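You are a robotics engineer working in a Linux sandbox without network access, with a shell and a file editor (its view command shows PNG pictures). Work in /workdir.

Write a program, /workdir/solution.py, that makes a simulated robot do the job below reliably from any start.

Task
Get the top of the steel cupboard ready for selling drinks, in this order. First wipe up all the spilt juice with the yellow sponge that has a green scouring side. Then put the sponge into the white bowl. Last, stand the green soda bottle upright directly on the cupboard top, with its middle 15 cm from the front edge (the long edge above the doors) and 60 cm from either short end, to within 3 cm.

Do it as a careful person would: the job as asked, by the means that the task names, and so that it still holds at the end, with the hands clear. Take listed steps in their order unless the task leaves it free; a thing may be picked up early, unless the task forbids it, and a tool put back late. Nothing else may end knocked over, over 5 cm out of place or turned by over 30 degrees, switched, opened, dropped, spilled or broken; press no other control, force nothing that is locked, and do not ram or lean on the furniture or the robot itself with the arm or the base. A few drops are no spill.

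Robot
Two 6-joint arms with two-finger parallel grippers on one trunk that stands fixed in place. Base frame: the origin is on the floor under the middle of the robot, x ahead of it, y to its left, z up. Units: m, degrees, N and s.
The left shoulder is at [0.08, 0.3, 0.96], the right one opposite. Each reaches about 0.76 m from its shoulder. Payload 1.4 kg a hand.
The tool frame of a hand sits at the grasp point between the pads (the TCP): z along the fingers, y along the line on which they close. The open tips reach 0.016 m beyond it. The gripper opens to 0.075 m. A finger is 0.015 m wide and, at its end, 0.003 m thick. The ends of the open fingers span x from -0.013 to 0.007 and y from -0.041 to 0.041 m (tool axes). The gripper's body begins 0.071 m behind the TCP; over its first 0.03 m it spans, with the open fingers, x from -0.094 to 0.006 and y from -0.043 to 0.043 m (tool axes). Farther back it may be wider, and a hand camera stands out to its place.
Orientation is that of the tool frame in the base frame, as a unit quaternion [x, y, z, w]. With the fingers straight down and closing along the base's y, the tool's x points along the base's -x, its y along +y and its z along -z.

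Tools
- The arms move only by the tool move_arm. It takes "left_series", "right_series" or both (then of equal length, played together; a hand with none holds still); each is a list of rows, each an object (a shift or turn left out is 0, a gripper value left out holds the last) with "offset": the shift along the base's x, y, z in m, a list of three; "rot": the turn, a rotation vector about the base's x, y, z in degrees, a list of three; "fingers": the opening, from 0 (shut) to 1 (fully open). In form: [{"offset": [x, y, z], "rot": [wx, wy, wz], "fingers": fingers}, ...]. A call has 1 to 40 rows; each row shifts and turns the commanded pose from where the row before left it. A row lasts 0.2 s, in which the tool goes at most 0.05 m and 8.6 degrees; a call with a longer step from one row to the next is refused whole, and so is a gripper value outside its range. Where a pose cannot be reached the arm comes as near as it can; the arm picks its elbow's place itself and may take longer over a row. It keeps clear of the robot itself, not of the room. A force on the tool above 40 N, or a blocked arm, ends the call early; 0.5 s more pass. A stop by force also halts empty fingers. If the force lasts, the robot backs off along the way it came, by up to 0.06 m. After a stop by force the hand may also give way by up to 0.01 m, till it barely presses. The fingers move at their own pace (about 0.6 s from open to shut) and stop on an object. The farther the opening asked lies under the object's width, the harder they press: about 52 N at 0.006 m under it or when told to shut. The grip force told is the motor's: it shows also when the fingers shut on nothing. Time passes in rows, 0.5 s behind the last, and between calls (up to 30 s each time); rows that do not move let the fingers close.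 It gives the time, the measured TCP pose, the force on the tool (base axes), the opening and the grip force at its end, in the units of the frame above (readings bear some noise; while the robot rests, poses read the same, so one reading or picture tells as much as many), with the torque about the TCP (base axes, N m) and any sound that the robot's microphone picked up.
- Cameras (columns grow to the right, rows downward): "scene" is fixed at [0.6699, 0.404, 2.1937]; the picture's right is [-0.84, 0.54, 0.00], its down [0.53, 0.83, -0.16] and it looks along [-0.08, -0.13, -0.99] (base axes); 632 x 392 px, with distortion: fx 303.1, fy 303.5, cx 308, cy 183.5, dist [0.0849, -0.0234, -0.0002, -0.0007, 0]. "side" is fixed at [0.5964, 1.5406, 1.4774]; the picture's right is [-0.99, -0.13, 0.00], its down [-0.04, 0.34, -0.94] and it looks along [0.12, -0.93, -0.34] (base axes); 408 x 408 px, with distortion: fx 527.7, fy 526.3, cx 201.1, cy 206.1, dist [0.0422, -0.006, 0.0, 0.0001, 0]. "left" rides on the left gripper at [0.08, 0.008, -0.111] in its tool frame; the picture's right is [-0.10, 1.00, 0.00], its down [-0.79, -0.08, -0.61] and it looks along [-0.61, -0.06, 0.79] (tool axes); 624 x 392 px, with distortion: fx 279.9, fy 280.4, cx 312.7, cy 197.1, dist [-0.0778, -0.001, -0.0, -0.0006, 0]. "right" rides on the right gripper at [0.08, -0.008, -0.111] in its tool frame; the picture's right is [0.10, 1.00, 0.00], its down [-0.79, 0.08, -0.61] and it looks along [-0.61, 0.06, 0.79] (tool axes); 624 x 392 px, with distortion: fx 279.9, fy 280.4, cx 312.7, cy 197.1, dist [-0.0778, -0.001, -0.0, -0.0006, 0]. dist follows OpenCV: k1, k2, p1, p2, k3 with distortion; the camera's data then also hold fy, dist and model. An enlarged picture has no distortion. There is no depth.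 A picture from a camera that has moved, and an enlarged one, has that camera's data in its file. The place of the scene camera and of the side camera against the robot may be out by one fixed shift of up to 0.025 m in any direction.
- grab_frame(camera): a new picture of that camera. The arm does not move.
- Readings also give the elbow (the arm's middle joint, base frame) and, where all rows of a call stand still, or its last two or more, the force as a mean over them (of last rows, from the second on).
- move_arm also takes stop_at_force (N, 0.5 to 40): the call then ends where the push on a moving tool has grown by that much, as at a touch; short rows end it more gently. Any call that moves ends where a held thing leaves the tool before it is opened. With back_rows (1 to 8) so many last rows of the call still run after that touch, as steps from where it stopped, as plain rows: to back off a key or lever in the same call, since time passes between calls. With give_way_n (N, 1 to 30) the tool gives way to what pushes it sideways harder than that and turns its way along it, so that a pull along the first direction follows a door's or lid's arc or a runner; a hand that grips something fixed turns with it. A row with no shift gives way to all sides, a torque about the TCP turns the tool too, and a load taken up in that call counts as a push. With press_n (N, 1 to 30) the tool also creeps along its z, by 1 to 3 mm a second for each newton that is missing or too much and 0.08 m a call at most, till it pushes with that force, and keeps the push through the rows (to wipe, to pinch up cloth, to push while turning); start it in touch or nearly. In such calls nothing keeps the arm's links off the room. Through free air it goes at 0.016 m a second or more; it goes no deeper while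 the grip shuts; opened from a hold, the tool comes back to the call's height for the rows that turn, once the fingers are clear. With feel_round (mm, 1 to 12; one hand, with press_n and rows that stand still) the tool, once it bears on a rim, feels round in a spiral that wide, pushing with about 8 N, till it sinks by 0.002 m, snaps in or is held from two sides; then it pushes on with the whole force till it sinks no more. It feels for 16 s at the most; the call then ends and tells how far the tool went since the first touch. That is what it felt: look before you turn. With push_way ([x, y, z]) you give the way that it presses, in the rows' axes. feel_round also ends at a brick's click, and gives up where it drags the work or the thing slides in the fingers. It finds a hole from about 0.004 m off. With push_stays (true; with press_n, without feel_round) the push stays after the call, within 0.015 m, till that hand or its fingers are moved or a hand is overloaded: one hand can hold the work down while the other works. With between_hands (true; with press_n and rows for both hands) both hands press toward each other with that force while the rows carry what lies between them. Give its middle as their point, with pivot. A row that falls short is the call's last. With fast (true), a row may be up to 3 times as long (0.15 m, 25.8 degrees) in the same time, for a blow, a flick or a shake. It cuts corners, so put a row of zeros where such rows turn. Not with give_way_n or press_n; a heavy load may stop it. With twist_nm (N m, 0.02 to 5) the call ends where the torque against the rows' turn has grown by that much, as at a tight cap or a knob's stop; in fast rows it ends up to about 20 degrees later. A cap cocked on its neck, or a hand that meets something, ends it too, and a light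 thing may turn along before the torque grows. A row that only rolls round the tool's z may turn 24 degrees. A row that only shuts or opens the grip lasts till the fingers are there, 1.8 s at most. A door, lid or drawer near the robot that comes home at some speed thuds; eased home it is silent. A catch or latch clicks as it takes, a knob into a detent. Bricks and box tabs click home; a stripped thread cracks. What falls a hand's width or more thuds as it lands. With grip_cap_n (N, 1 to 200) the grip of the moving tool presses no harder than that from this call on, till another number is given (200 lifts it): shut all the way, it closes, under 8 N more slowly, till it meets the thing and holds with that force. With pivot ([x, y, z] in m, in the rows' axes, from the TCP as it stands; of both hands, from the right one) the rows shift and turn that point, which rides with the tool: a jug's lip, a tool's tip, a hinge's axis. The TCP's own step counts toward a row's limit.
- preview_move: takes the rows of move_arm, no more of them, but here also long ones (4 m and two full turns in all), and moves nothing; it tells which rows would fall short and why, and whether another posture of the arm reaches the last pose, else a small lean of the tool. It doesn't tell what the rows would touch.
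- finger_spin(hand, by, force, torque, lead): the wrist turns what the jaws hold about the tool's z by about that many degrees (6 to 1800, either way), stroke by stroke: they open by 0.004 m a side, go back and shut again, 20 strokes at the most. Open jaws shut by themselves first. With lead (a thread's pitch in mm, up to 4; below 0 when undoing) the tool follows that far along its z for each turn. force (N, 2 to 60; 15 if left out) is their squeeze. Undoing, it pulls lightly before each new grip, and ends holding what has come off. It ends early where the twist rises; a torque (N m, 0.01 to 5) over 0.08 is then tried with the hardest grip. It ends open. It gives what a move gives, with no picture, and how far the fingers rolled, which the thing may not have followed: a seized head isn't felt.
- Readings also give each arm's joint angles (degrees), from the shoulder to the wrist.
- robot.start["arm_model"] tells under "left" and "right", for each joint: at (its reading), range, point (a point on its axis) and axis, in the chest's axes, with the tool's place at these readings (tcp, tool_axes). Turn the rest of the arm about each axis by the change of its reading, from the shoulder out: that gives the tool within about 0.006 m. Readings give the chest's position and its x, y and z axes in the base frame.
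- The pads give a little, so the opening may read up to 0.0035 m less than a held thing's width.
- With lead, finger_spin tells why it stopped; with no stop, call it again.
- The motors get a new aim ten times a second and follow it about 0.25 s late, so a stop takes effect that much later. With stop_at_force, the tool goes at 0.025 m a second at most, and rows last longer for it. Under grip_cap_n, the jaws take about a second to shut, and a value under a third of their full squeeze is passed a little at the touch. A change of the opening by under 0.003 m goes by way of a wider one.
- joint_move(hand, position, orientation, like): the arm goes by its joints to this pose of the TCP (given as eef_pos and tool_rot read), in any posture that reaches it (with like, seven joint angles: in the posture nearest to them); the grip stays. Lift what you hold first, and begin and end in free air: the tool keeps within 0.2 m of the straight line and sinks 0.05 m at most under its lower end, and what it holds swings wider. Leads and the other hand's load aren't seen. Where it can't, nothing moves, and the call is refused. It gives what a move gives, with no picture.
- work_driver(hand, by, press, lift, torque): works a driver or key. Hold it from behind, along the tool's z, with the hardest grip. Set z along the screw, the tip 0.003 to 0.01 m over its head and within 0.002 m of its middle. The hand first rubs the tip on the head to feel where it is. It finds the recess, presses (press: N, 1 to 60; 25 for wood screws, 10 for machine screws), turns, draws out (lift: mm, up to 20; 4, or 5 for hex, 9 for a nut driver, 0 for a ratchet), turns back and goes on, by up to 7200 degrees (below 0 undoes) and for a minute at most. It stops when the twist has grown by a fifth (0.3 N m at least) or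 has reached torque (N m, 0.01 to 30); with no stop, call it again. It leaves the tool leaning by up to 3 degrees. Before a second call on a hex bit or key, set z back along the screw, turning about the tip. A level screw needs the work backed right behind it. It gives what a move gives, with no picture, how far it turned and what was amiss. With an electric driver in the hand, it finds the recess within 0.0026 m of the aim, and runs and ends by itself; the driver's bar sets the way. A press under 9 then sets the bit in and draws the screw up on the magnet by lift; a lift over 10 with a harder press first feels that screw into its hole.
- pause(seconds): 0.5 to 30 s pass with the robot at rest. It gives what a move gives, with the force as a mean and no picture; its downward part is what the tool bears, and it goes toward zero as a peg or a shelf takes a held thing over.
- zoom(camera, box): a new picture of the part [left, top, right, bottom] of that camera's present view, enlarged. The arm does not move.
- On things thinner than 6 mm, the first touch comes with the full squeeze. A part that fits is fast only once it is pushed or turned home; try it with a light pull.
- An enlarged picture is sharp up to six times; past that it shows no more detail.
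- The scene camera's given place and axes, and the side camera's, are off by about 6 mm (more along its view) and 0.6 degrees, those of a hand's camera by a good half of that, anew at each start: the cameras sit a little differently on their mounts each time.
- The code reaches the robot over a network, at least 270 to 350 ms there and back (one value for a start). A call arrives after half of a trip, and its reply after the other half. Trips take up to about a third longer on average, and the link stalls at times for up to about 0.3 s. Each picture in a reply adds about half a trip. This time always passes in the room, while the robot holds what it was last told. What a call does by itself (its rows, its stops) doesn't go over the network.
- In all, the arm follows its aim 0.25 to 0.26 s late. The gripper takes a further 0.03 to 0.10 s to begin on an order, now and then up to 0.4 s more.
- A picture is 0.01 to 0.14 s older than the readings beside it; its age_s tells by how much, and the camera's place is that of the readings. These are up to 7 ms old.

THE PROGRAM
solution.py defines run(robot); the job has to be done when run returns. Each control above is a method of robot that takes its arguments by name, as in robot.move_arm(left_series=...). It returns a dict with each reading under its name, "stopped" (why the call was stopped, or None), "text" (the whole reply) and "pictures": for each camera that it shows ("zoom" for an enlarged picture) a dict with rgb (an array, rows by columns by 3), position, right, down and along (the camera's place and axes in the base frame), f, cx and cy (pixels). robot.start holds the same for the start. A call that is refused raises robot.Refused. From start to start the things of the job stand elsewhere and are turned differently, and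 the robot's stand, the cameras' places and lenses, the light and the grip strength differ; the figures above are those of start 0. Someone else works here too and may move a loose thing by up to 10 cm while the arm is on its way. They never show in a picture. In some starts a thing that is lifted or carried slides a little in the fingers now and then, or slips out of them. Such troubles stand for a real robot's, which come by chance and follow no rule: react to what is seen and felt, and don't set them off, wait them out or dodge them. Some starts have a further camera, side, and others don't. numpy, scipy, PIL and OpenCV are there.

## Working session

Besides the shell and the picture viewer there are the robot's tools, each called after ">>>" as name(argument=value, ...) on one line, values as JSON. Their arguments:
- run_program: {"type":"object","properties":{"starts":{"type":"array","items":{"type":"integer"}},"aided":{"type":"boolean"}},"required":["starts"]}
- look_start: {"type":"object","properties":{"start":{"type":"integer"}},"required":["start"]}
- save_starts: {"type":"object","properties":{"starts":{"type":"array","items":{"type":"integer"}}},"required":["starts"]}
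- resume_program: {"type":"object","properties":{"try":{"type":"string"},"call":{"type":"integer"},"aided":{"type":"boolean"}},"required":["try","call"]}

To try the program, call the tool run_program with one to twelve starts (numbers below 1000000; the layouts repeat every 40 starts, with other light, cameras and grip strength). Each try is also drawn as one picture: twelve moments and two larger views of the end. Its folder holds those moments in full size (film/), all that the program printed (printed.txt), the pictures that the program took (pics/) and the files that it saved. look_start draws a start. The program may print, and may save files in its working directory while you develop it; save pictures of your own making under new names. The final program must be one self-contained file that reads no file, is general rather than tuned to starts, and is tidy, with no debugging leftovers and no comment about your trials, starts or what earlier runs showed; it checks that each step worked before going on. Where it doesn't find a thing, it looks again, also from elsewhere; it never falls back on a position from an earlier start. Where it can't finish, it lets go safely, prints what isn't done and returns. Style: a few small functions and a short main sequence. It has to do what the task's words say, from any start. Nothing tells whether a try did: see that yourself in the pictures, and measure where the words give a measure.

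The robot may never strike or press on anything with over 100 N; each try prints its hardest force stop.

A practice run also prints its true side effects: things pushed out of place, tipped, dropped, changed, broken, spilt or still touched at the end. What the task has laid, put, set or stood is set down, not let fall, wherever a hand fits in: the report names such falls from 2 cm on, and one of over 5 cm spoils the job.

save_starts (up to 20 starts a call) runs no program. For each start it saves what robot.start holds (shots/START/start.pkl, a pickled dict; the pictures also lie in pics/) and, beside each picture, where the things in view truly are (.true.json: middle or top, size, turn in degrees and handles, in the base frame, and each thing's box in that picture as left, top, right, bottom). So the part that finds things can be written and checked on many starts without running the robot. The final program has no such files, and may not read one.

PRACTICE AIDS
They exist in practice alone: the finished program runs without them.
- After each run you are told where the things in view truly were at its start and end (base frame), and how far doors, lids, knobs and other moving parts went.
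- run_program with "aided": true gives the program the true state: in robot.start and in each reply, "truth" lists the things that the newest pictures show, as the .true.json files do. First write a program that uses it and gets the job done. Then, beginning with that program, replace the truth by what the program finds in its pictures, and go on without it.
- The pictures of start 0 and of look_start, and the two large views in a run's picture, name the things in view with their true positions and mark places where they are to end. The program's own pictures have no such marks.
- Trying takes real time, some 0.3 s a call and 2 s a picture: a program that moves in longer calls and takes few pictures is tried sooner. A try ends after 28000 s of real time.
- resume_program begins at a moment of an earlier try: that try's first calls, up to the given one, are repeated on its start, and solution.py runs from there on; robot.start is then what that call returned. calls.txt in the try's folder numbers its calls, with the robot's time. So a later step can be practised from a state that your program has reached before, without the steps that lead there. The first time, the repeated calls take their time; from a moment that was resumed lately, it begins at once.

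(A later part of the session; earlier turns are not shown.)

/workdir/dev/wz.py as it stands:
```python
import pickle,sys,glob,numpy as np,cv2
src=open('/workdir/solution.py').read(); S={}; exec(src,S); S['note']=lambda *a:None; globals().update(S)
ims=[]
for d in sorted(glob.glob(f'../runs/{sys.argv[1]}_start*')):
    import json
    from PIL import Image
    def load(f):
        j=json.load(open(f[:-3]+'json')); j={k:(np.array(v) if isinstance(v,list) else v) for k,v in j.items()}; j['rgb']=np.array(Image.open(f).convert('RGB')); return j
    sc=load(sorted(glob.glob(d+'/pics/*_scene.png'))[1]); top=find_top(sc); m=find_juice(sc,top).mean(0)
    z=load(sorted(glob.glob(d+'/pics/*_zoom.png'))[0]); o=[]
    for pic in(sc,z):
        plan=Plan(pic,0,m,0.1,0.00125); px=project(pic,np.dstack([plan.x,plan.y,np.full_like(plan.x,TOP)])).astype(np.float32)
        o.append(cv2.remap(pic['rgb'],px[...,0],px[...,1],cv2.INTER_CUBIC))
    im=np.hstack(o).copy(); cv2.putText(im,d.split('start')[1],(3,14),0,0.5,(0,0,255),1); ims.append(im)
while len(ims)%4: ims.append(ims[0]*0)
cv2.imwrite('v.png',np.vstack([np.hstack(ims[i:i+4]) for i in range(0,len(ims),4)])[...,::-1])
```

>>> run_program(starts=[5000,5001,5002,5003,5004,5005,5006,5007,5008,5009,5010,5011], aided=false)

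```text
start 5000: the program ran to its end; ended at 201 s after 99 calls; force stops 0; side effects: none; picture: runs/053_start5000/film.png
truly, at the start (base frame, m): sponge middle [0.548, 0.253, 0.916]; cereal bowl middle [0.725, 0.216, 0.934], turned -179.0 degrees; soda bottle middle [0.57, -0.15, 1.02], turned 0.0 degrees; steel cupboard top top [0.742, 0.1, 0.9], turned -90.0 degrees; plastic plate middle [0.57, -0.15, 0.906], turned 0.0 degrees; dish cloth middle [0.651, 0.519, 0.901]; lid middle [0.57, -0.15, 1.132], turned 0.0 degrees; urn tap lever middle [0.703, -0.28, 1.073], turned to 0.0 degrees (shut 0.0, open 60.0); urn heat dial middle [0.75, -0.22, 0.951], turned to 180.0 degrees (shut 180.0, open 0.0); left steel cupboard sliding door middle [0.492, 0.366, 0.528], slid to 0.0 (shut 0.0, open 0.44); right steel cupboard sliding door middle [0.514, -0.166, 0.528], slid to 0.0 (shut 0.0, open 0.44)
truly, at the end (base frame, m): sponge middle [0.724, 0.218, 0.941]; cereal bowl middle [0.726, 0.216, 0.934], turned -176.0 degrees; soda bottle middle [0.592, 0.104, 1.016], turned 21.0 degrees; steel cupboard top top [0.742, 0.1, 0.9], turned -90.0 degrees; plastic plate middle [0.57, -0.15, 0.906], turned 0.0 degrees; lid middle [0.592, 0.104, 1.128], turned 21.0 degrees; urn tap lever middle [0.703, -0.28, 1.073], turned to 0.0 degrees (shut 0.0, open 60.0); dish cloth middle [0.651, 0.519, 0.901]; urn heat dial middle [0.75, -0.22, 0.951], turned to 180.0 degrees (shut 180.0, open 0.0)
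truly, parts that move: urn tap lever turns from 0 (shut) to 60 (open) degrees: 0 at the start, 0 to 0 on the way, 0 at the end; urn heat dial turns from 180 (shut) to 0 (open) degrees: 180 at the start, 180 to 180 on the way, 180 at the end; left steel cupboard sliding door slides from 0 (shut) to 440 (open) mm: 0 at the start, 0 to 0 on the way, 0 at the end; right steel cupboard sliding door slides from 0 (shut) to 440 (open) mm: 0 at the start, 0 to 0 on the way, 0 at the end; lunch box clip turns from 0 (shut) to 95 (open) degrees: 0 at the start, 0 to 0 on the way, 0 at the end; lunch box lid turns from 0 (shut) to 105 (open) degrees: -0 at the start, -0 to -0 on the way, -0 at the end
The job is done.

start 5001: the program ran to its end; ended at 234 s after 112 calls; force stops 0; side effects: none; picture: runs/053_start5001/film.png
truly, at the start (base frame, m): sponge middle [0.55, 0.343, 0.916]; cereal bowl middle [0.828, 0.263, 0.934], turned 2.0 degrees; soda bottle middle [0.62, -0.1, 1.02], turned 0.0 degrees; steel cupboard top top [0.792, 0.15, 0.9], turned -90.0 degrees; plastic plate middle [0.62, -0.1, 0.906], turned 0.0 degrees; lid middle [0.62, -0.1, 1.132], turned 0.0 degrees; urn tap lever middle [0.753, -0.23, 1.073], turned to 0.0 degrees (shut 0.0, open 60.0); dish cloth middle [0.701, 0.569, 0.901]; urn heat dial middle [0.8, -0.17, 0.951], turned to 180.0 degrees (shut 180.0, open 0.0); right steel cupboard sliding door middle [0.564, -0.116, 0.528], slid to 0.0 (shut 0.0, open 0.44)
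truly, at the end (base frame, m): sponge middle [0.821, 0.266, 0.941]; cereal bowl middle [0.827, 0.263, 0.934], turned 4.0 degrees; soda bottle middle [0.644, 0.15, 1.016], turned 26.0 degrees; steel cupboard top top [0.792, 0.15, 0.9], turned -90.0 degrees; lid middle [0.644, 0.15, 1.128], turned 26.0 degrees; plastic plate middle [0.62, -0.1, 0.906], turned 0.0 degrees; urn tap lever middle [0.753, -0.23, 1.073], turned to 0.0 degrees (shut 0.0, open 60.0)
truly, parts that move: urn tap lever turns from 0 (shut) to 60 (open) degrees: 0 at the start, 0 to 0 on the way, 0 at the end; urn heat dial turns from 180 (shut) to 0 (open) degrees: 180 at the start, 180 to 180 on the way, 180 at the end; right steel cupboard sliding door slides from 0 (shut) to 440 (open) mm: 0 at the start, 0 to 0 on the way, 0 at the end; lunch box clip turns from 0 (shut) to 95 (open) degrees: 0 at the start, 0 to 0 on the way, 0 at the end; left steel cupboard sliding door slides from 0 (shut) to 440 (open) mm: 0 at the start, 0 to 0 on the way, 0 at the end; lunch box lid turns from 0 (shut) to 105 (open) degrees: -0 at the start, -0 to -0 on the way, -0 at the end
The job is done.

start 5002: the program ran to its end; ended at 206 s after 100 calls; force stops 0; side effects: none; picture: runs/053_start5002/film.png
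truly, at the start (base frame, m): sponge middle [0.581, 0.319, 0.916]; cereal bowl middle [0.757, 0.272, 0.934], turned -98.0 degrees; soda bottle middle [0.57, -0.1, 1.02], turned 0.0 degrees; steel cupboard top top [0.742, 0.15, 0.9], turned -90.0 degrees; plastic plate middle [0.57, -0.1, 0.906], turned 0.0 degrees; lid middle [0.57, -0.1, 1.132], turned 0.0 degrees; urn tap lever middle [0.703, -0.23, 1.073], turned to 0.0 degrees (shut 0.0, open 60.0); dish cloth middle [0.651, 0.569, 0.901]; urn heat dial middle [0.75, -0.17, 0.951], turned to 180.0 degrees (shut 180.0, open 0.0); left steel cupboard sliding door middle [0.492, 0.416, 0.528], slid to 0.0 (shut 0.0, open 0.44); right steel cupboard sliding door middle [0.514, -0.116, 0.528], slid to 0.0 (shut 0.0, open 0.44)
truly, at the end (base frame, m): sponge middle [0.757, 0.273, 0.94]; cereal bowl middle [0.756, 0.272, 0.934], turned -96.0 degrees; soda bottle middle [0.59, 0.153, 1.016], turned 31.0 degrees; steel cupboard top top [0.742, 0.15, 0.9], turned -90.0 degrees; lid middle [0.59, 0.153, 1.128], turned 31.0 degrees; plastic plate middle [0.57, -0.1, 0.906], turned 0.0 degrees; urn tap lever middle [0.703, -0.23, 1.073], turned to 0.0 degrees (shut 0.0, open 60.0); dish cloth middle [0.651, 0.569, 0.901]
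truly, parts that move: urn tap lever turns from 0 (shut) to 60 (open) degrees: 0 at the start, 0 to 0 on the way, 0 at the end; urn heat dial turns from 180 (shut) to 0 (open) degrees: 180 at the start, 180 to 180 on the way, 180 at the end; left steel cupboard sliding door slides from 0 (shut) to 440 (open) mm: 0 at the start, 0 to 0 on the way, 0 at the end; right steel cupboard sliding door slides from 0 (shut) to 440 (open) mm: 0 at the start, 0 to 0 on the way, 0 at the end; lunch box clip turns from 0 (shut) to 95 (open) degrees: 0 at the start, 0 to 0 on the way, 0 at the end; lunch box lid turns from 0 (shut) to 105 (open) degrees: -0 at the start, -0 to -0 on the way, -0 at the end
The job is done.

start 5003: the program ran to its end; ended at 167 s after 82 calls; force stops 0; side effects: none; picture: runs/053_start5003/film.png
truly, at the start (base frame, m): sponge middle [0.519, 0.215, 0.916]; cereal bowl middle [0.779, 0.161, 0.934], turned -95.0 degrees; soda bottle middle [0.57, -0.2, 1.02], turned 0.0 degrees; steel cupboard top top [0.742, 0.05, 0.9], turned -90.0 degrees; plastic plate middle [0.57, -0.2, 0.906], turned 0.0 degrees; dish cloth middle [0.651, 0.469, 0.901]; lid middle [0.57, -0.2, 1.132], turned 0.0 degrees; urn heat dial middle [0.75, -0.27, 0.951], turned to 180.0 degrees (shut 180.0, open 0.0); urn tap lever middle [0.703, -0.33, 1.073], turned to 0.0 degrees (shut 0.0, open 60.0); left steel cupboard sliding door middle [0.492, 0.316, 0.528], slid to 0.0 (shut 0.0, open 0.44); right steel cupboard sliding door middle [0.514, -0.216, 0.528], slid to 0.0 (shut 0.0, open 0.44)
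truly, at the end (base frame, m): sponge middle [0.776, 0.163, 0.941]; cereal bowl middle [0.779, 0.161, 0.934], turned -95.0 degrees; soda bottle middle [0.589, 0.05, 1.016], turned 22.0 degrees; steel cupboard top top [0.742, 0.05, 0.9], turned -90.0 degrees; plastic plate middle [0.57, -0.2, 0.906], turned 0.0 degrees; dish cloth middle [0.651, 0.469, 0.901]; urn tap lever middle [0.703, -0.33, 1.073], turned to 0.0 degrees (shut 0.0, open 60.0); lid middle [0.589, 0.05, 1.128], turned 22.0 degrees; urn heat dial middle [0.75, -0.27, 0.951], turned to 180.0 degrees (shut 180.0, open 0.0)
truly, parts that move: urn heat dial turns from 180 (shut) to 0 (open) degrees: 180 at the start, 180 to 180 on the way, 180 at the end; urn tap lever turns from 0 (shut) to 60 (open) degrees: 0 at the start, 0 to 0 on the way, 0 at the end; left steel cupboard sliding door slides from 0 (shut) to 440 (open) mm: 0 at the start, 0 to 0 on the way, 0 at the end; right steel cupboard sliding door slides from 0 (shut) to 440 (open) mm: 0 at the start, 0 to 0 on the way, 0 at the end; lunch box clip turns from 0 (shut) to 95 (open) degrees: 0 at the start, 0 to 0 on the way, 0 at the end; lunch box lid turns from 0 (shut) to 105 (open) degrees: -0 at the start, -0 to -0 on the way, -0 at the end
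The job is done.

start 5004: the program ran to its end; ended at 172 s after 82 calls; force stops 0; side effects: none; picture: runs/053_start5004/film.png
truly, at the start (base frame, m): sponge middle [0.548, 0.26, 0.916]; cereal bowl middle [0.755, 0.201, 0.934], turned 89.0 degrees; soda bottle middle [0.57, -0.15, 1.02], turned 0.0 degrees; steel cupboard top top [0.742, 0.1, 0.9], turned -90.0 degrees; plastic plate middle [0.57, -0.15, 0.906], turned 0.0 degrees; dish cloth middle [0.651, 0.519, 0.901]; lid middle [0.57, -0.15, 1.132], turned 0.0 degrees; urn tap lever middle [0.703, -0.28, 1.073], turned to 0.0 degrees (shut 0.0, open 60.0); urn heat dial middle [0.75, -0.22, 0.951], turned to 180.0 degrees (shut 180.0, open 0.0); left steel cupboard sliding door middle [0.492, 0.366, 0.528], slid to 0.0 (shut 0.0, open 0.44); right steel cupboard sliding door middle [0.514, -0.166, 0.528], slid to 0.0 (shut 0.0, open 0.44)
truly, at the end (base frame, m): sponge middle [0.751, 0.204, 0.941]; cereal bowl middle [0.753, 0.201, 0.934], turned 92.0 degrees; soda bottle middle [0.591, 0.1, 1.016], turned 21.0 degrees; steel cupboard top top [0.742, 0.1, 0.9], turned -90.0 degrees; plastic plate middle [0.57, -0.15, 0.906], turned 0.0 degrees; lid middle [0.591, 0.1, 1.128], turned 21.0 degrees; urn tap lever middle [0.703, -0.28, 1.073], turned to 0.0 degrees (shut 0.0, open 60.0); dish cloth middle [0.651, 0.519, 0.901]; urn heat dial middle [0.75, -0.22, 0.951], turned to 180.0 degrees (shut 180.0, open 0.0)
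truly, parts that move: urn tap lever turns from 0 (shut) to 60 (open) degrees: 0 at the start, 0 to 0 on the way, 0 at the end; urn heat dial turns from 180 (shut) to 0 (open) degrees: 180 at the start, 180 to 180 on the way, 180 at the end; left steel cupboard sliding door slides from 0 (shut) to 440 (open) mm: 0 at the start, 0 to 0 on the way, 0 at the end; right steel cupboard sliding door slides from 0 (shut) to 440 (open) mm: 0 at the start, 0 to 0 on the way, 0 at the end; lunch box clip turns from 0 (shut) to 95 (open) degrees: 0 at the start, 0 to 0 on the way, 0 at the end; lunch box lid turns from 0 (shut) to 105 (open) degrees: -0 at the start, -0 to -0 on the way, -0 at the end
The job is done.

start 5005: the program ran to its end; ended at 169 s after 81 calls; force stops 0; side effects: none; picture: runs/053_start5005/film.png
truly, at the start (base frame, m): sponge middle [0.522, 0.316, 0.916]; cereal bowl middle [0.752, 0.089, 0.934], turned 1.0 degrees; soda bottle middle [0.57, -0.15, 1.02], turned 0.0 degrees; steel cupboard top top [0.742, 0.1, 0.9], turned -90.0 degrees; plastic plate middle [0.57, -0.15, 0.906], turned 0.0 degrees; lid middle [0.57, -0.15, 1.132], turned 0.0 degrees; urn tap lever middle [0.703, -0.28, 1.073], turned to 0.0 degrees (shut 0.0, open 60.0); dish cloth middle [0.651, 0.519, 0.901]; urn heat dial middle [0.75, -0.22, 0.951], turned to 180.0 degrees (shut 180.0, open 0.0); right steel cupboard sliding door middle [0.514, -0.166, 0.528], slid to 0.0 (shut 0.0, open 0.44)
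truly, at the end (base frame, m): sponge middle [0.748, 0.092, 0.941]; cereal bowl middle [0.751, 0.089, 0.934], turned 3.0 degrees; soda bottle middle [0.593, 0.098, 1.016], turned 21.0 degrees; steel cupboard top top [0.742, 0.1, 0.9], turned -90.0 degrees; plastic plate middle [0.57, -0.15, 0.906], turned 0.0 degrees; lid middle [0.593, 0.098, 1.128], turned 21.0 degrees; urn tap lever middle [0.703, -0.28, 1.073], turned to 0.0 degrees (shut 0.0, open 60.0); dish cloth middle [0.651, 0.519, 0.901]
truly, parts that move: urn tap lever turns from 0 (shut) to 60 (open) degrees: 0 at the start, 0 to 0 on the way, 0 at the end; urn heat dial turns from 180 (shut) to 0 (open) degrees: 180 at the start, 180 to 180 on the way, 180 at the end; right steel cupboard sliding door slides from 0 (shut) to 440 (open) mm: 0 at the start, 0 to 0 on the way, 0 at the end; lunch box clip turns from 0 (shut) to 95 (open) degrees: 0 at the start, 0 to 0 on the way, 0 at the end; left steel cupboard sliding door slides from 0 (shut) to 440 (open) mm: 0 at the start, 0 to 0 on the way, 0 at the end; lunch box lid turns from 0 (shut) to 105 (open) degrees: -0 at the start, -0 to -0 on the way, -0 at the end
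The job is done.

start 5006: the program ran to its end; ended at 163 s after 81 calls; force stops 0; side effects: none; picture: runs/053_start5006/film.png
truly, at the start (base frame, m): sponge middle [0.542, 0.212, 0.916]; cereal bowl middle [0.766, 0.222, 0.934], turned 179.0 degrees; soda bottle middle [0.57, -0.15, 1.02], turned 0.0 degrees; steel cupboard top top [0.742, 0.1, 0.9], turned -90.0 degrees; plastic plate middle [0.57, -0.15, 0.906], turned 0.0 degrees; dish cloth middle [0.651, 0.519, 0.901]; lid middle [0.57, -0.15, 1.132], turned 0.0 degrees; urn tap lever middle [0.703, -0.28, 1.073], turned to 0.0 degrees (shut 0.0, open 60.0); urn heat dial middle [0.75, -0.22, 0.951], turned to 180.0 degrees (shut 180.0, open 0.0); left steel cupboard sliding door middle [0.492, 0.366, 0.528], slid to 0.0 (shut 0.0, open 0.44); right steel cupboard sliding door middle [0.514, -0.166, 0.528], slid to 0.0 (shut 0.0, open 0.44)
truly, at the end (base frame, m): sponge middle [0.765, 0.222, 0.94]; cereal bowl middle [0.765, 0.222, 0.934], turned -179.0 degrees; soda bottle middle [0.591, 0.093, 1.016], turned 21.0 degrees; steel cupboard top top [0.742, 0.1, 0.9], turned -90.0 degrees; plastic plate middle [0.57, -0.15, 0.906], turned 0.0 degrees; lid middle [0.591, 0.093, 1.128], turned 21.0 degrees; urn tap lever middle [0.703, -0.28, 1.073], turned to 0.0 degrees (shut 0.0, open 60.0); dish cloth middle [0.651, 0.519, 0.901]
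truly, parts that move: urn tap lever turns from 0 (shut) to 60 (open) degrees: 0 at the start, 0 to 0 on the way, 0 at the end; urn heat dial turns from 180 (shut) to 0 (open) degrees: 180 at the start, 180 to 180 on the way, 180 at the end; left steel cupboard sliding door slides from 0 (shut) to 440 (open) mm: 0 at the start, 0 to 0 on the way, 0 at the end; right steel cupboard sliding door slides from 0 (shut) to 440 (open) mm: 0 at the start, 0 to 0 on the way, 0 at the end; lunch box clip turns from 0 (shut) to 95 (open) degrees: 0 at the start, 0 to 0 on the way, 0 at the end; lunch box lid turns from 0 (shut) to 105 (open) degrees: -0 at the start, -0 to -0 on the way, -0 at the end
The job is done.

start 5007: the program ran to its end; ended at 156 s after 81 calls; force stops 0; side effects: none; picture: runs/053_start5007/film.png
truly, at the start (base frame, m): sponge middle [0.61, 0.17, 0.916]; cereal bowl middle [0.754, 0.145, 0.934], turned -93.0 degrees; soda bottle middle [0.57, -0.2, 1.02], turned 0.0 degrees; steel cupboard top top [0.742, 0.05, 0.9], turned -90.0 degrees; plastic plate middle [0.57, -0.2, 0.906], turned 0.0 degrees; dish cloth middle [0.651, 0.469, 0.901]; lid middle [0.57, -0.2, 1.132], turned 0.0 degrees; urn tap lever middle [0.703, -0.33, 1.073], turned to 0.0 degrees (shut 0.0, open 60.0); urn heat dial middle [0.75, -0.27, 0.951], turned to 180.0 degrees (shut 180.0, open 0.0); left steel cupboard sliding door middle [0.492, 0.316, 0.528], slid to 0.0 (shut 0.0, open 0.44); right steel cupboard sliding door middle [0.514, -0.216, 0.528], slid to 0.0 (shut 0.0, open 0.44)
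truly, at the end (base frame, m): sponge middle [0.751, 0.149, 0.941]; cereal bowl middle [0.752, 0.146, 0.934], turned -96.0 degrees; soda bottle middle [0.592, 0.049, 1.016], turned 22.0 degrees; steel cupboard top top [0.742, 0.05, 0.9], turned -90.0 degrees; plastic plate middle [0.57, -0.2, 0.906], turned 0.0 degrees; dish cloth middle [0.651, 0.469, 0.901]; urn tap lever middle [0.703, -0.33, 1.073], turned to 0.0 degrees (shut 0.0, open 60.0); lid middle [0.592, 0.049, 1.128], turned 22.0 degrees; urn heat dial middle [0.75, -0.27, 0.951], turned to 180.0 degrees (shut 180.0, open 0.0)
truly, parts that move: urn tap lever turns from 0 (shut) to 60 (open) degrees: 0 at the start, 0 to 0 on the way, 0 at the end; urn heat dial turns from 180 (shut) to 0 (open) degrees: 180 at the start, 180 to 180 on the way, 180 at the end; left steel cupboard sliding door slides from 0 (shut) to 440 (open) mm: 0 at the start, 0 to 0 on the way, 0 at the end; right steel cupboard sliding door slides from 0 (shut) to 440 (open) mm: 0 at the start, 0 to 0 on the way, 0 at the end; lunch box clip turns from 0 (shut) to 95 (open) degrees: 0 at the start, 0 to 0 on the way, 0 at the end; lunch box lid turns from 0 (shut) to 105 (open) degrees: -0 at the start, -0 to -0 on the way, -0 at the end
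The job is done.

start 5008: the program ran to its end; ended at 194 s after 94 calls; force stops 0; side effects: none; picture: runs/053_start5008/film.png
truly, at the start (base frame, m): sponge middle [0.603, 0.264, 0.916]; cereal bowl middle [0.809, 0.237, 0.934], turned 52.0 degrees; soda bottle middle [0.62, -0.15, 1.02], turned 0.0 degrees; steel cupboard top top [0.792, 0.1, 0.9], turned -90.0 degrees; plastic plate middle [0.62, -0.15, 0.906], turned 0.0 degrees; lid middle [0.62, -0.15, 1.132], turned 0.0 degrees; dish cloth middle [0.701, 0.519, 0.901]; left steel cupboard sliding door middle [0.542, 0.366, 0.528], slid to 0.0 (shut 0.0, open 0.44); urn tap lever middle [0.753, -0.28, 1.073], turned to 0.0 degrees (shut 0.0, open 60.0); urn heat dial middle [0.8, -0.22, 0.951], turned to 180.0 degrees (shut 180.0, open 0.0); right steel cupboard sliding door middle [0.564, -0.166, 0.528], slid to 0.0 (shut 0.0, open 0.44)
truly, at the end (base frame, m): sponge middle [0.807, 0.238, 0.941]; cereal bowl middle [0.809, 0.237, 0.934], turned 52.0 degrees; soda bottle middle [0.641, 0.1, 1.016], turned 25.0 degrees; steel cupboard top top [0.792, 0.1, 0.9], turned -90.0 degrees; plastic plate middle [0.62, -0.15, 0.906], turned 0.0 degrees; lid middle [0.641, 0.1, 1.128], turned 25.0 degrees; dish cloth middle [0.701, 0.519, 0.901]; urn tap lever middle [0.753, -0.28, 1.073], turned to 0.0 degrees (shut 0.0, open 60.0)
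truly, parts that move: left steel cupboard sliding door slides from 0 (shut) to 440 (open) mm: 0 at the start, 0 to 0 on the way, 0 at the end; urn tap lever turns from 0 (shut) to 60 (open) degrees: 0 at the start, 0 to 0 on the way, 0 at the end; urn heat dial turns from 180 (shut) to 0 (open) degrees: 180 at the start, 180 to 180 on the way, 180 at the end; right steel cupboard sliding door slides from 0 (shut) to 440 (open) mm: 0 at the start, 0 to 0 on the way, 0 at the end; lunch box clip turns from 0 (shut) to 95 (open) degrees: 0 at the start, 0 to 0 on the way, 0 at the end; lunch box lid turns from 0 (shut) to 105 (open) degrees: -0 at the start, -0 to -0 on the way, -0 at the end; spray bottle trigger turns from 0 (shut) to 20 (open) degrees: -0 at the start, -0 to -0 on the way, -0 at the end
The job is done.

start 5009: the program ran to its end; ended at 233 s after 109 calls; force stops 0; side effects: none; picture: runs/053_start5009/film.png
truly, at the start (base frame, m): sponge middle [0.561, 0.354, 0.916]; cereal bowl middle [0.791, 0.111, 0.934], turned -96.0 degrees; soda bottle middle [0.57, -0.1, 1.02], turned 0.0 degrees; steel cupboard top top [0.742, 0.15, 0.9], turned -90.0 degrees; plastic plate middle [0.57, -0.1, 0.906], turned 0.0 degrees; lid middle [0.57, -0.1, 1.132], turned 0.0 degrees; urn tap lever middle [0.703, -0.23, 1.073], turned to 0.0 degrees (shut 0.0, open 60.0); dish cloth middle [0.651, 0.569, 0.901]; urn heat dial middle [0.75, -0.17, 0.951], turned to 180.0 degrees (shut 180.0, open 0.0); right steel cupboard sliding door middle [0.514, -0.116, 0.528], slid to 0.0 (shut 0.0, open 0.44); left steel cupboard sliding door middle [0.492, 0.416, 0.528], slid to 0.0 (shut 0.0, open 0.44)
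truly, at the end (base frame, m): sponge middle [0.782, 0.114, 0.943]; cereal bowl middle [0.79, 0.111, 0.934], turned -95.0 degrees; soda bottle middle [0.593, 0.152, 1.016], turned 31.0 degrees; steel cupboard top top [0.742, 0.15, 0.9], turned -90.0 degrees; lid middle [0.593, 0.152, 1.128], turned 31.0 degrees; plastic plate middle [0.57, -0.1, 0.906], turned 0.0 degrees; urn tap lever middle [0.703, -0.23, 1.073], turned to 0.0 degrees (shut 0.0, open 60.0); dish cloth middle [0.651, 0.569, 0.901]
truly, parts that move: urn tap lever turns from 0 (shut) to 60 (open) degrees: 0 at the start, 0 to 0 on the way, 0 at the end; urn heat dial turns from 180 (shut) to 0 (open) degrees: 180 at the start, 180 to 180 on the way, 180 at the end; right steel cupboard sliding door slides from 0 (shut) to 440 (open) mm: 0 at the start, 0 to 0 on the way, 0 at the end; left steel cupboard sliding door slides from 0 (shut) to 440 (open) mm: 0 at the start, 0 to 0 on the way, 0 at the end; lunch box clip turns from 0 (shut) to 95 (open) degrees: 0 at the start, 0 to 0 on the way, 0 at the end; lunch box lid turns from 0 (shut) to 105 (open) degrees: -0 at the start, -0 to -0 on the way, -0 at the end
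The job is done.

start 5010: the program ran to its end; ended at 171 s after 79 calls; force stops 0; side effects: none; picture: runs/053_start5010/film.png
truly, at the start (base frame, m): sponge middle [0.646, 0.325, 0.916]; cereal bowl middle [0.783, 0.046, 0.934], turned 97.0 degrees; soda bottle middle [0.57, -0.15, 1.02], turned 0.0 degrees; steel cupboard top top [0.742, 0.1, 0.9], turned -90.0 degrees; plastic plate middle [0.57, -0.15, 0.906], turned 0.0 degrees; dish cloth middle [0.651, 0.519, 0.901]; lid middle [0.57, -0.15, 1.132], turned 0.0 degrees; urn tap lever middle [0.703, -0.28, 1.073], turned to 0.0 degrees (shut 0.0, open 60.0); urn heat dial middle [0.75, -0.22, 0.951], turned to 180.0 degrees (shut 180.0, open 0.0); left steel cupboard sliding door middle [0.492, 0.366, 0.528], slid to 0.0 (shut 0.0, open 0.44); right steel cupboard sliding door middle [0.514, -0.166, 0.528], slid to 0.0 (shut 0.0, open 0.44)
truly, at the end (base frame, m): sponge middle [0.773, 0.046, 0.942]; cereal bowl middle [0.781, 0.046, 0.934], turned 99.0 degrees; soda bottle middle [0.591, 0.096, 1.016], turned 21.0 degrees; steel cupboard top top [0.742, 0.1, 0.9], turned -90.0 degrees; plastic plate middle [0.57, -0.15, 0.906], turned 0.0 degrees; lid middle [0.591, 0.096, 1.128], turned 21.0 degrees; urn tap lever middle [0.703, -0.28, 1.073], turned to 0.0 degrees (shut 0.0, open 60.0); dish cloth middle [0.651, 0.519, 0.901]
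truly, parts that move: urn tap lever turns from 0 (shut) to 60 (open) degrees: 0 at the start, 0 to 0 on the way, 0 at the end; urn heat dial turns from 180 (shut) to 0 (open) degrees: 180 at the start, 180 to 180 on the way, 180 at the end; left steel cupboard sliding door slides from 0 (shut) to 440 (open) mm: 0 at the start, 0 to 0 on the way, 0 at the end; right steel cupboard sliding door slides from 0 (shut) to 440 (open) mm: 0 at the start, 0 to 0 on the way, 0 at the end; lunch box clip turns from 0 (shut) to 95 (open) degrees: 0 at the start, 0 to 0 on the way, 0 at the end; lunch box lid turns from 0 (shut) to 105 (open) degrees: -0 at the start, -0 to -0 on the way, -0 at the end
The job is done.

start 5011: the program ran to its end; ended at 190 s after 91 calls; force stops 0; side effects: none; picture: runs/053_start5011/film.png
truly, at the start (base frame, m): sponge middle [0.688, 0.298, 0.916]; cereal bowl middle [0.75, 0.042, 0.934], turned -78.0 degrees; soda bottle middle [0.57, -0.15, 1.02], turned 0.0 degrees; steel cupboard top top [0.742, 0.1, 0.9], turned -90.0 degrees; plastic plate middle [0.57, -0.15, 0.906], turned 0.0 degrees; dish cloth middle [0.651, 0.519, 0.901]; lid middle [0.57, -0.15, 1.132], turned 0.0 degrees; urn tap lever middle [0.703, -0.28, 1.073], turned to 0.0 degrees (shut 0.0, open 60.0); urn heat dial middle [0.75, -0.22, 0.951], turned to 180.0 degrees (shut 180.0, open 0.0); left steel cupboard sliding door middle [0.492, 0.366, 0.528], slid to 0.0 (shut 0.0, open 0.44); right steel cupboard sliding door middle [0.514, -0.166, 0.528], slid to 0.0 (shut 0.0, open 0.44)
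truly, at the end (base frame, m): sponge middle [0.75, 0.043, 0.941]; cereal bowl middle [0.75, 0.042, 0.934], turned -78.0 degrees; soda bottle middle [0.598, 0.1, 1.016], turned 21.0 degrees; steel cupboard top top [0.742, 0.1, 0.9], turned -90.0 degrees; plastic plate middle [0.57, -0.15, 0.906], turned 0.0 degrees; lid middle [0.598, 0.1, 1.128], turned 21.0 degrees; urn tap lever middle [0.703, -0.28, 1.073], turned to 0.0 degrees (shut 0.0, open 60.0); dish cloth middle [0.651, 0.519, 0.901]; urn heat dial middle [0.75, -0.22, 0.951], turned to 180.0 degrees (shut 180.0, open 0.0)
truly, parts that move: urn tap lever turns from 0 (shut) to 60 (open) degrees: 0 at the start, 0 to 0 on the way, 0 at the end; urn heat dial turns from 180 (shut) to 0 (open) degrees: 180 at the start, 180 to 180 on the way, 180 at the end; left steel cupboard sliding door slides from 0 (shut) to 440 (open) mm: 0 at the start, 0 to 0 on the way, 0 at the end; right steel cupboard sliding door slides from 0 (shut) to 440 (open) mm: 0 at the start, 0 to 0 on the way, 0 at the end; lunch box clip turns from 0 (shut) to 95 (open) degrees: 0 at the start, 0 to 0 on the way, 0 at the end; lunch box lid turns from 0 (shut) to 105 (open) degrees: -0 at the start, -0 to -0 on the way, -0 at the end; spray bottle trigger turns from 0 (shut) to 20 (open) degrees: -0 at the start, -0 to -0 on the way, -0 at the end
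The job is done.
```

```bash
cd /workdir; md5sum solution.py; wc -l solution.py; cd dev; python3 wz.py 053; ls -la v.png
```

```text
3d864073aaefb92bbb5d6db3a0cbcf64  solution.py
1073 solution.py
-rw-r--r-- 1 agent agent 575535 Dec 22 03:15 v.png
```

View /workdir/dev/v.png

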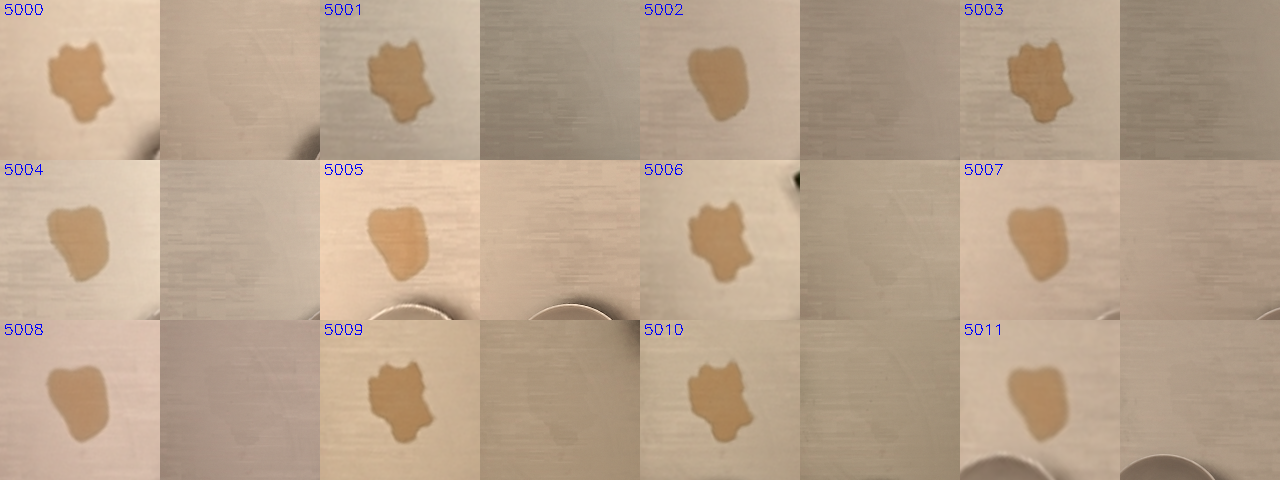

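```bash
cd /workdir; ls runs/053_start5009/ runs/053_start5009/pics; cat runs/053_start5009/printed.txt; cat dev/wz.py; ls dev; ls runs | tail -30
```

```text
runs/053_start5009/:
calls.txt
film
film.png
pics
printed.txt
solution.py

runs/053_start5009/pics:
000_left.json
000_left.png
000_right.json
000_right.png
000_scene.json
000_scene.png
000_side.json
000_side.png
007_scene.json
007_scene.png
008_scene.json
008_scene.png
009_scene.json
009_scene.png
010_scene.json
010_scene.png
012_left.json
012_left.png
013_scene.json
013_scene.png
015_left.json
015_left.png
025_scene.json
025_scene.png
026_scene.json
026_scene.png
028_left.json
028_left.png
029_scene.json
029_scene.png
031_left.json
031_left.png
036_scene.json
036_scene.png
039_scene.json
039_scene.png
048_scene.json
048_scene.png
052_zoom.json
052_zoom.png
053_scene.json
053_scene.png
054_scene.json
054_scene.png
059_left.json
059_left.png
061_left.json
061_left.png
071_scene.json
071_scene.png
073_scene.json
073_scene.png
082_scene.json
082_scene.png
083_zoom.json
083_zoom.png
084_scene.json
084_scene.png
086_right.json
086_right.png
089_right.json
089_right.png
091_scene.json
091_scene.png
094_right.json
094_right.png
097_right.json
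097_right.png
099_right.json
099_right.png
101_right.json
101_right.png
104_right.json
104_right.png
106_right.json
106_right.png
114_scene.json
114_scene.png
116_left.json
116_left.png
118_left.json
118_left.png
121_scene.json
121_scene.png
124_left.json
124_left.png
132_scene.json
132_scene.png
The job is done.
import pickle,sys,glob,numpy as np,cv2
src=open('/workdir/solution.py').read(); S={}; exec(src,S); S['note']=lambda *a:None; globals().update(S)
ims=[]
for d in sorted(glob.glob(f'../runs/{sys.argv[1]}_start*')):
    import json
    from PIL import Image
    def load(f):
        j=json.load(open(f[:-3]+'json')); j={k:(np.array(v) if isinstance(v,list) else v) for k,v in j.items()}; j['rgb']=np.array(Image.open(f).convert('RGB')); return j
    sc=load(sorted(glob.glob(d+'/pics/*_scene.png'))[1]); top=find_top(sc); m=find_juice(sc,top).mean(0)
    z=load(sorted(glob.glob(d+'/pics/*_zoom.png'))[0]); o=[]
    for pic in(sc,z):
        plan=Plan(pic,0,m,0.1,0.00125); px=project(pic,np.dstack([plan.x,plan.y,np.full_like(plan.x,TOP)])).astype(np.float32)
        o.append(cv2.remap(pic['rgb'],px[...,0],px[...,1],cv2.INTER_CUBIC))
    im=np.hstack(o).copy(); cv2.putText(im,d.split('start')[1],(3,14),0,0.5,(0,0,255),1); ims.append(im)
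while len(ims)%4: ims.append(ims[0]*0)
cv2.imwrite('v.png',np.vstack([np.hstack(ims[i:i+4]) for i in range(0,len(ims),4)])[...,::-1])
aim.py
b1.png
b1.py
b2.py
b3.py
bot.sh
bowls.pkl
common.py
e2.py
e3.py
e4.py
e41.py
e42.py
e43.py
e44.py
e45.py
e5.py
ed.py
f1.py
f2.py
f3.py
f4.py
f5.py
f6.py
fl1.png
fl1.py
fl2.py
jumps.py
kin.py
lib0.py
lib1.py
m1.py
m2.py
m3.py
m4.py
m5.py
mk.py
o0.png
o1.png
o2.png
o3.png
oor.py
ov.py
push.py
pz.py
q.py
rel.py
res.pkl
scenes.pkl
sheet.py
show.sh
stale.py
sum.py
t1.py
t2.py
t3.py
t4.py
t5.py
t6.py
t7.py
t8.py
t9.py
t_bot.py
t_bowl.py
t_fit.py
t_fit2.py
t_g.py
t_slide.py
t_top.py
t_vis.py
t_x.py
tab.py
tips.py
tips2.py
top2.py
tops.pkl
trail.py
trail2.py
trail3.py
trail4.py
v.png
v1.png
v2.png
wz.py
wz2.py
049_start3051
049_start3053
049_start3069
049_start3090
050_start3001
050_start3002
050_start3004
050_start3005
050_start3006
050_start3008
050_start3009
050_start3010
051_start3011
051_start3015
051_start3019
052_start3011
052_start3015
052_start3019
053_start5000
053_start5001
053_start5002
053_start5003
053_start5004
053_start5005
053_start5006
053_start5007
053_start5008
053_start5009
053_start5010
053_start5011
```

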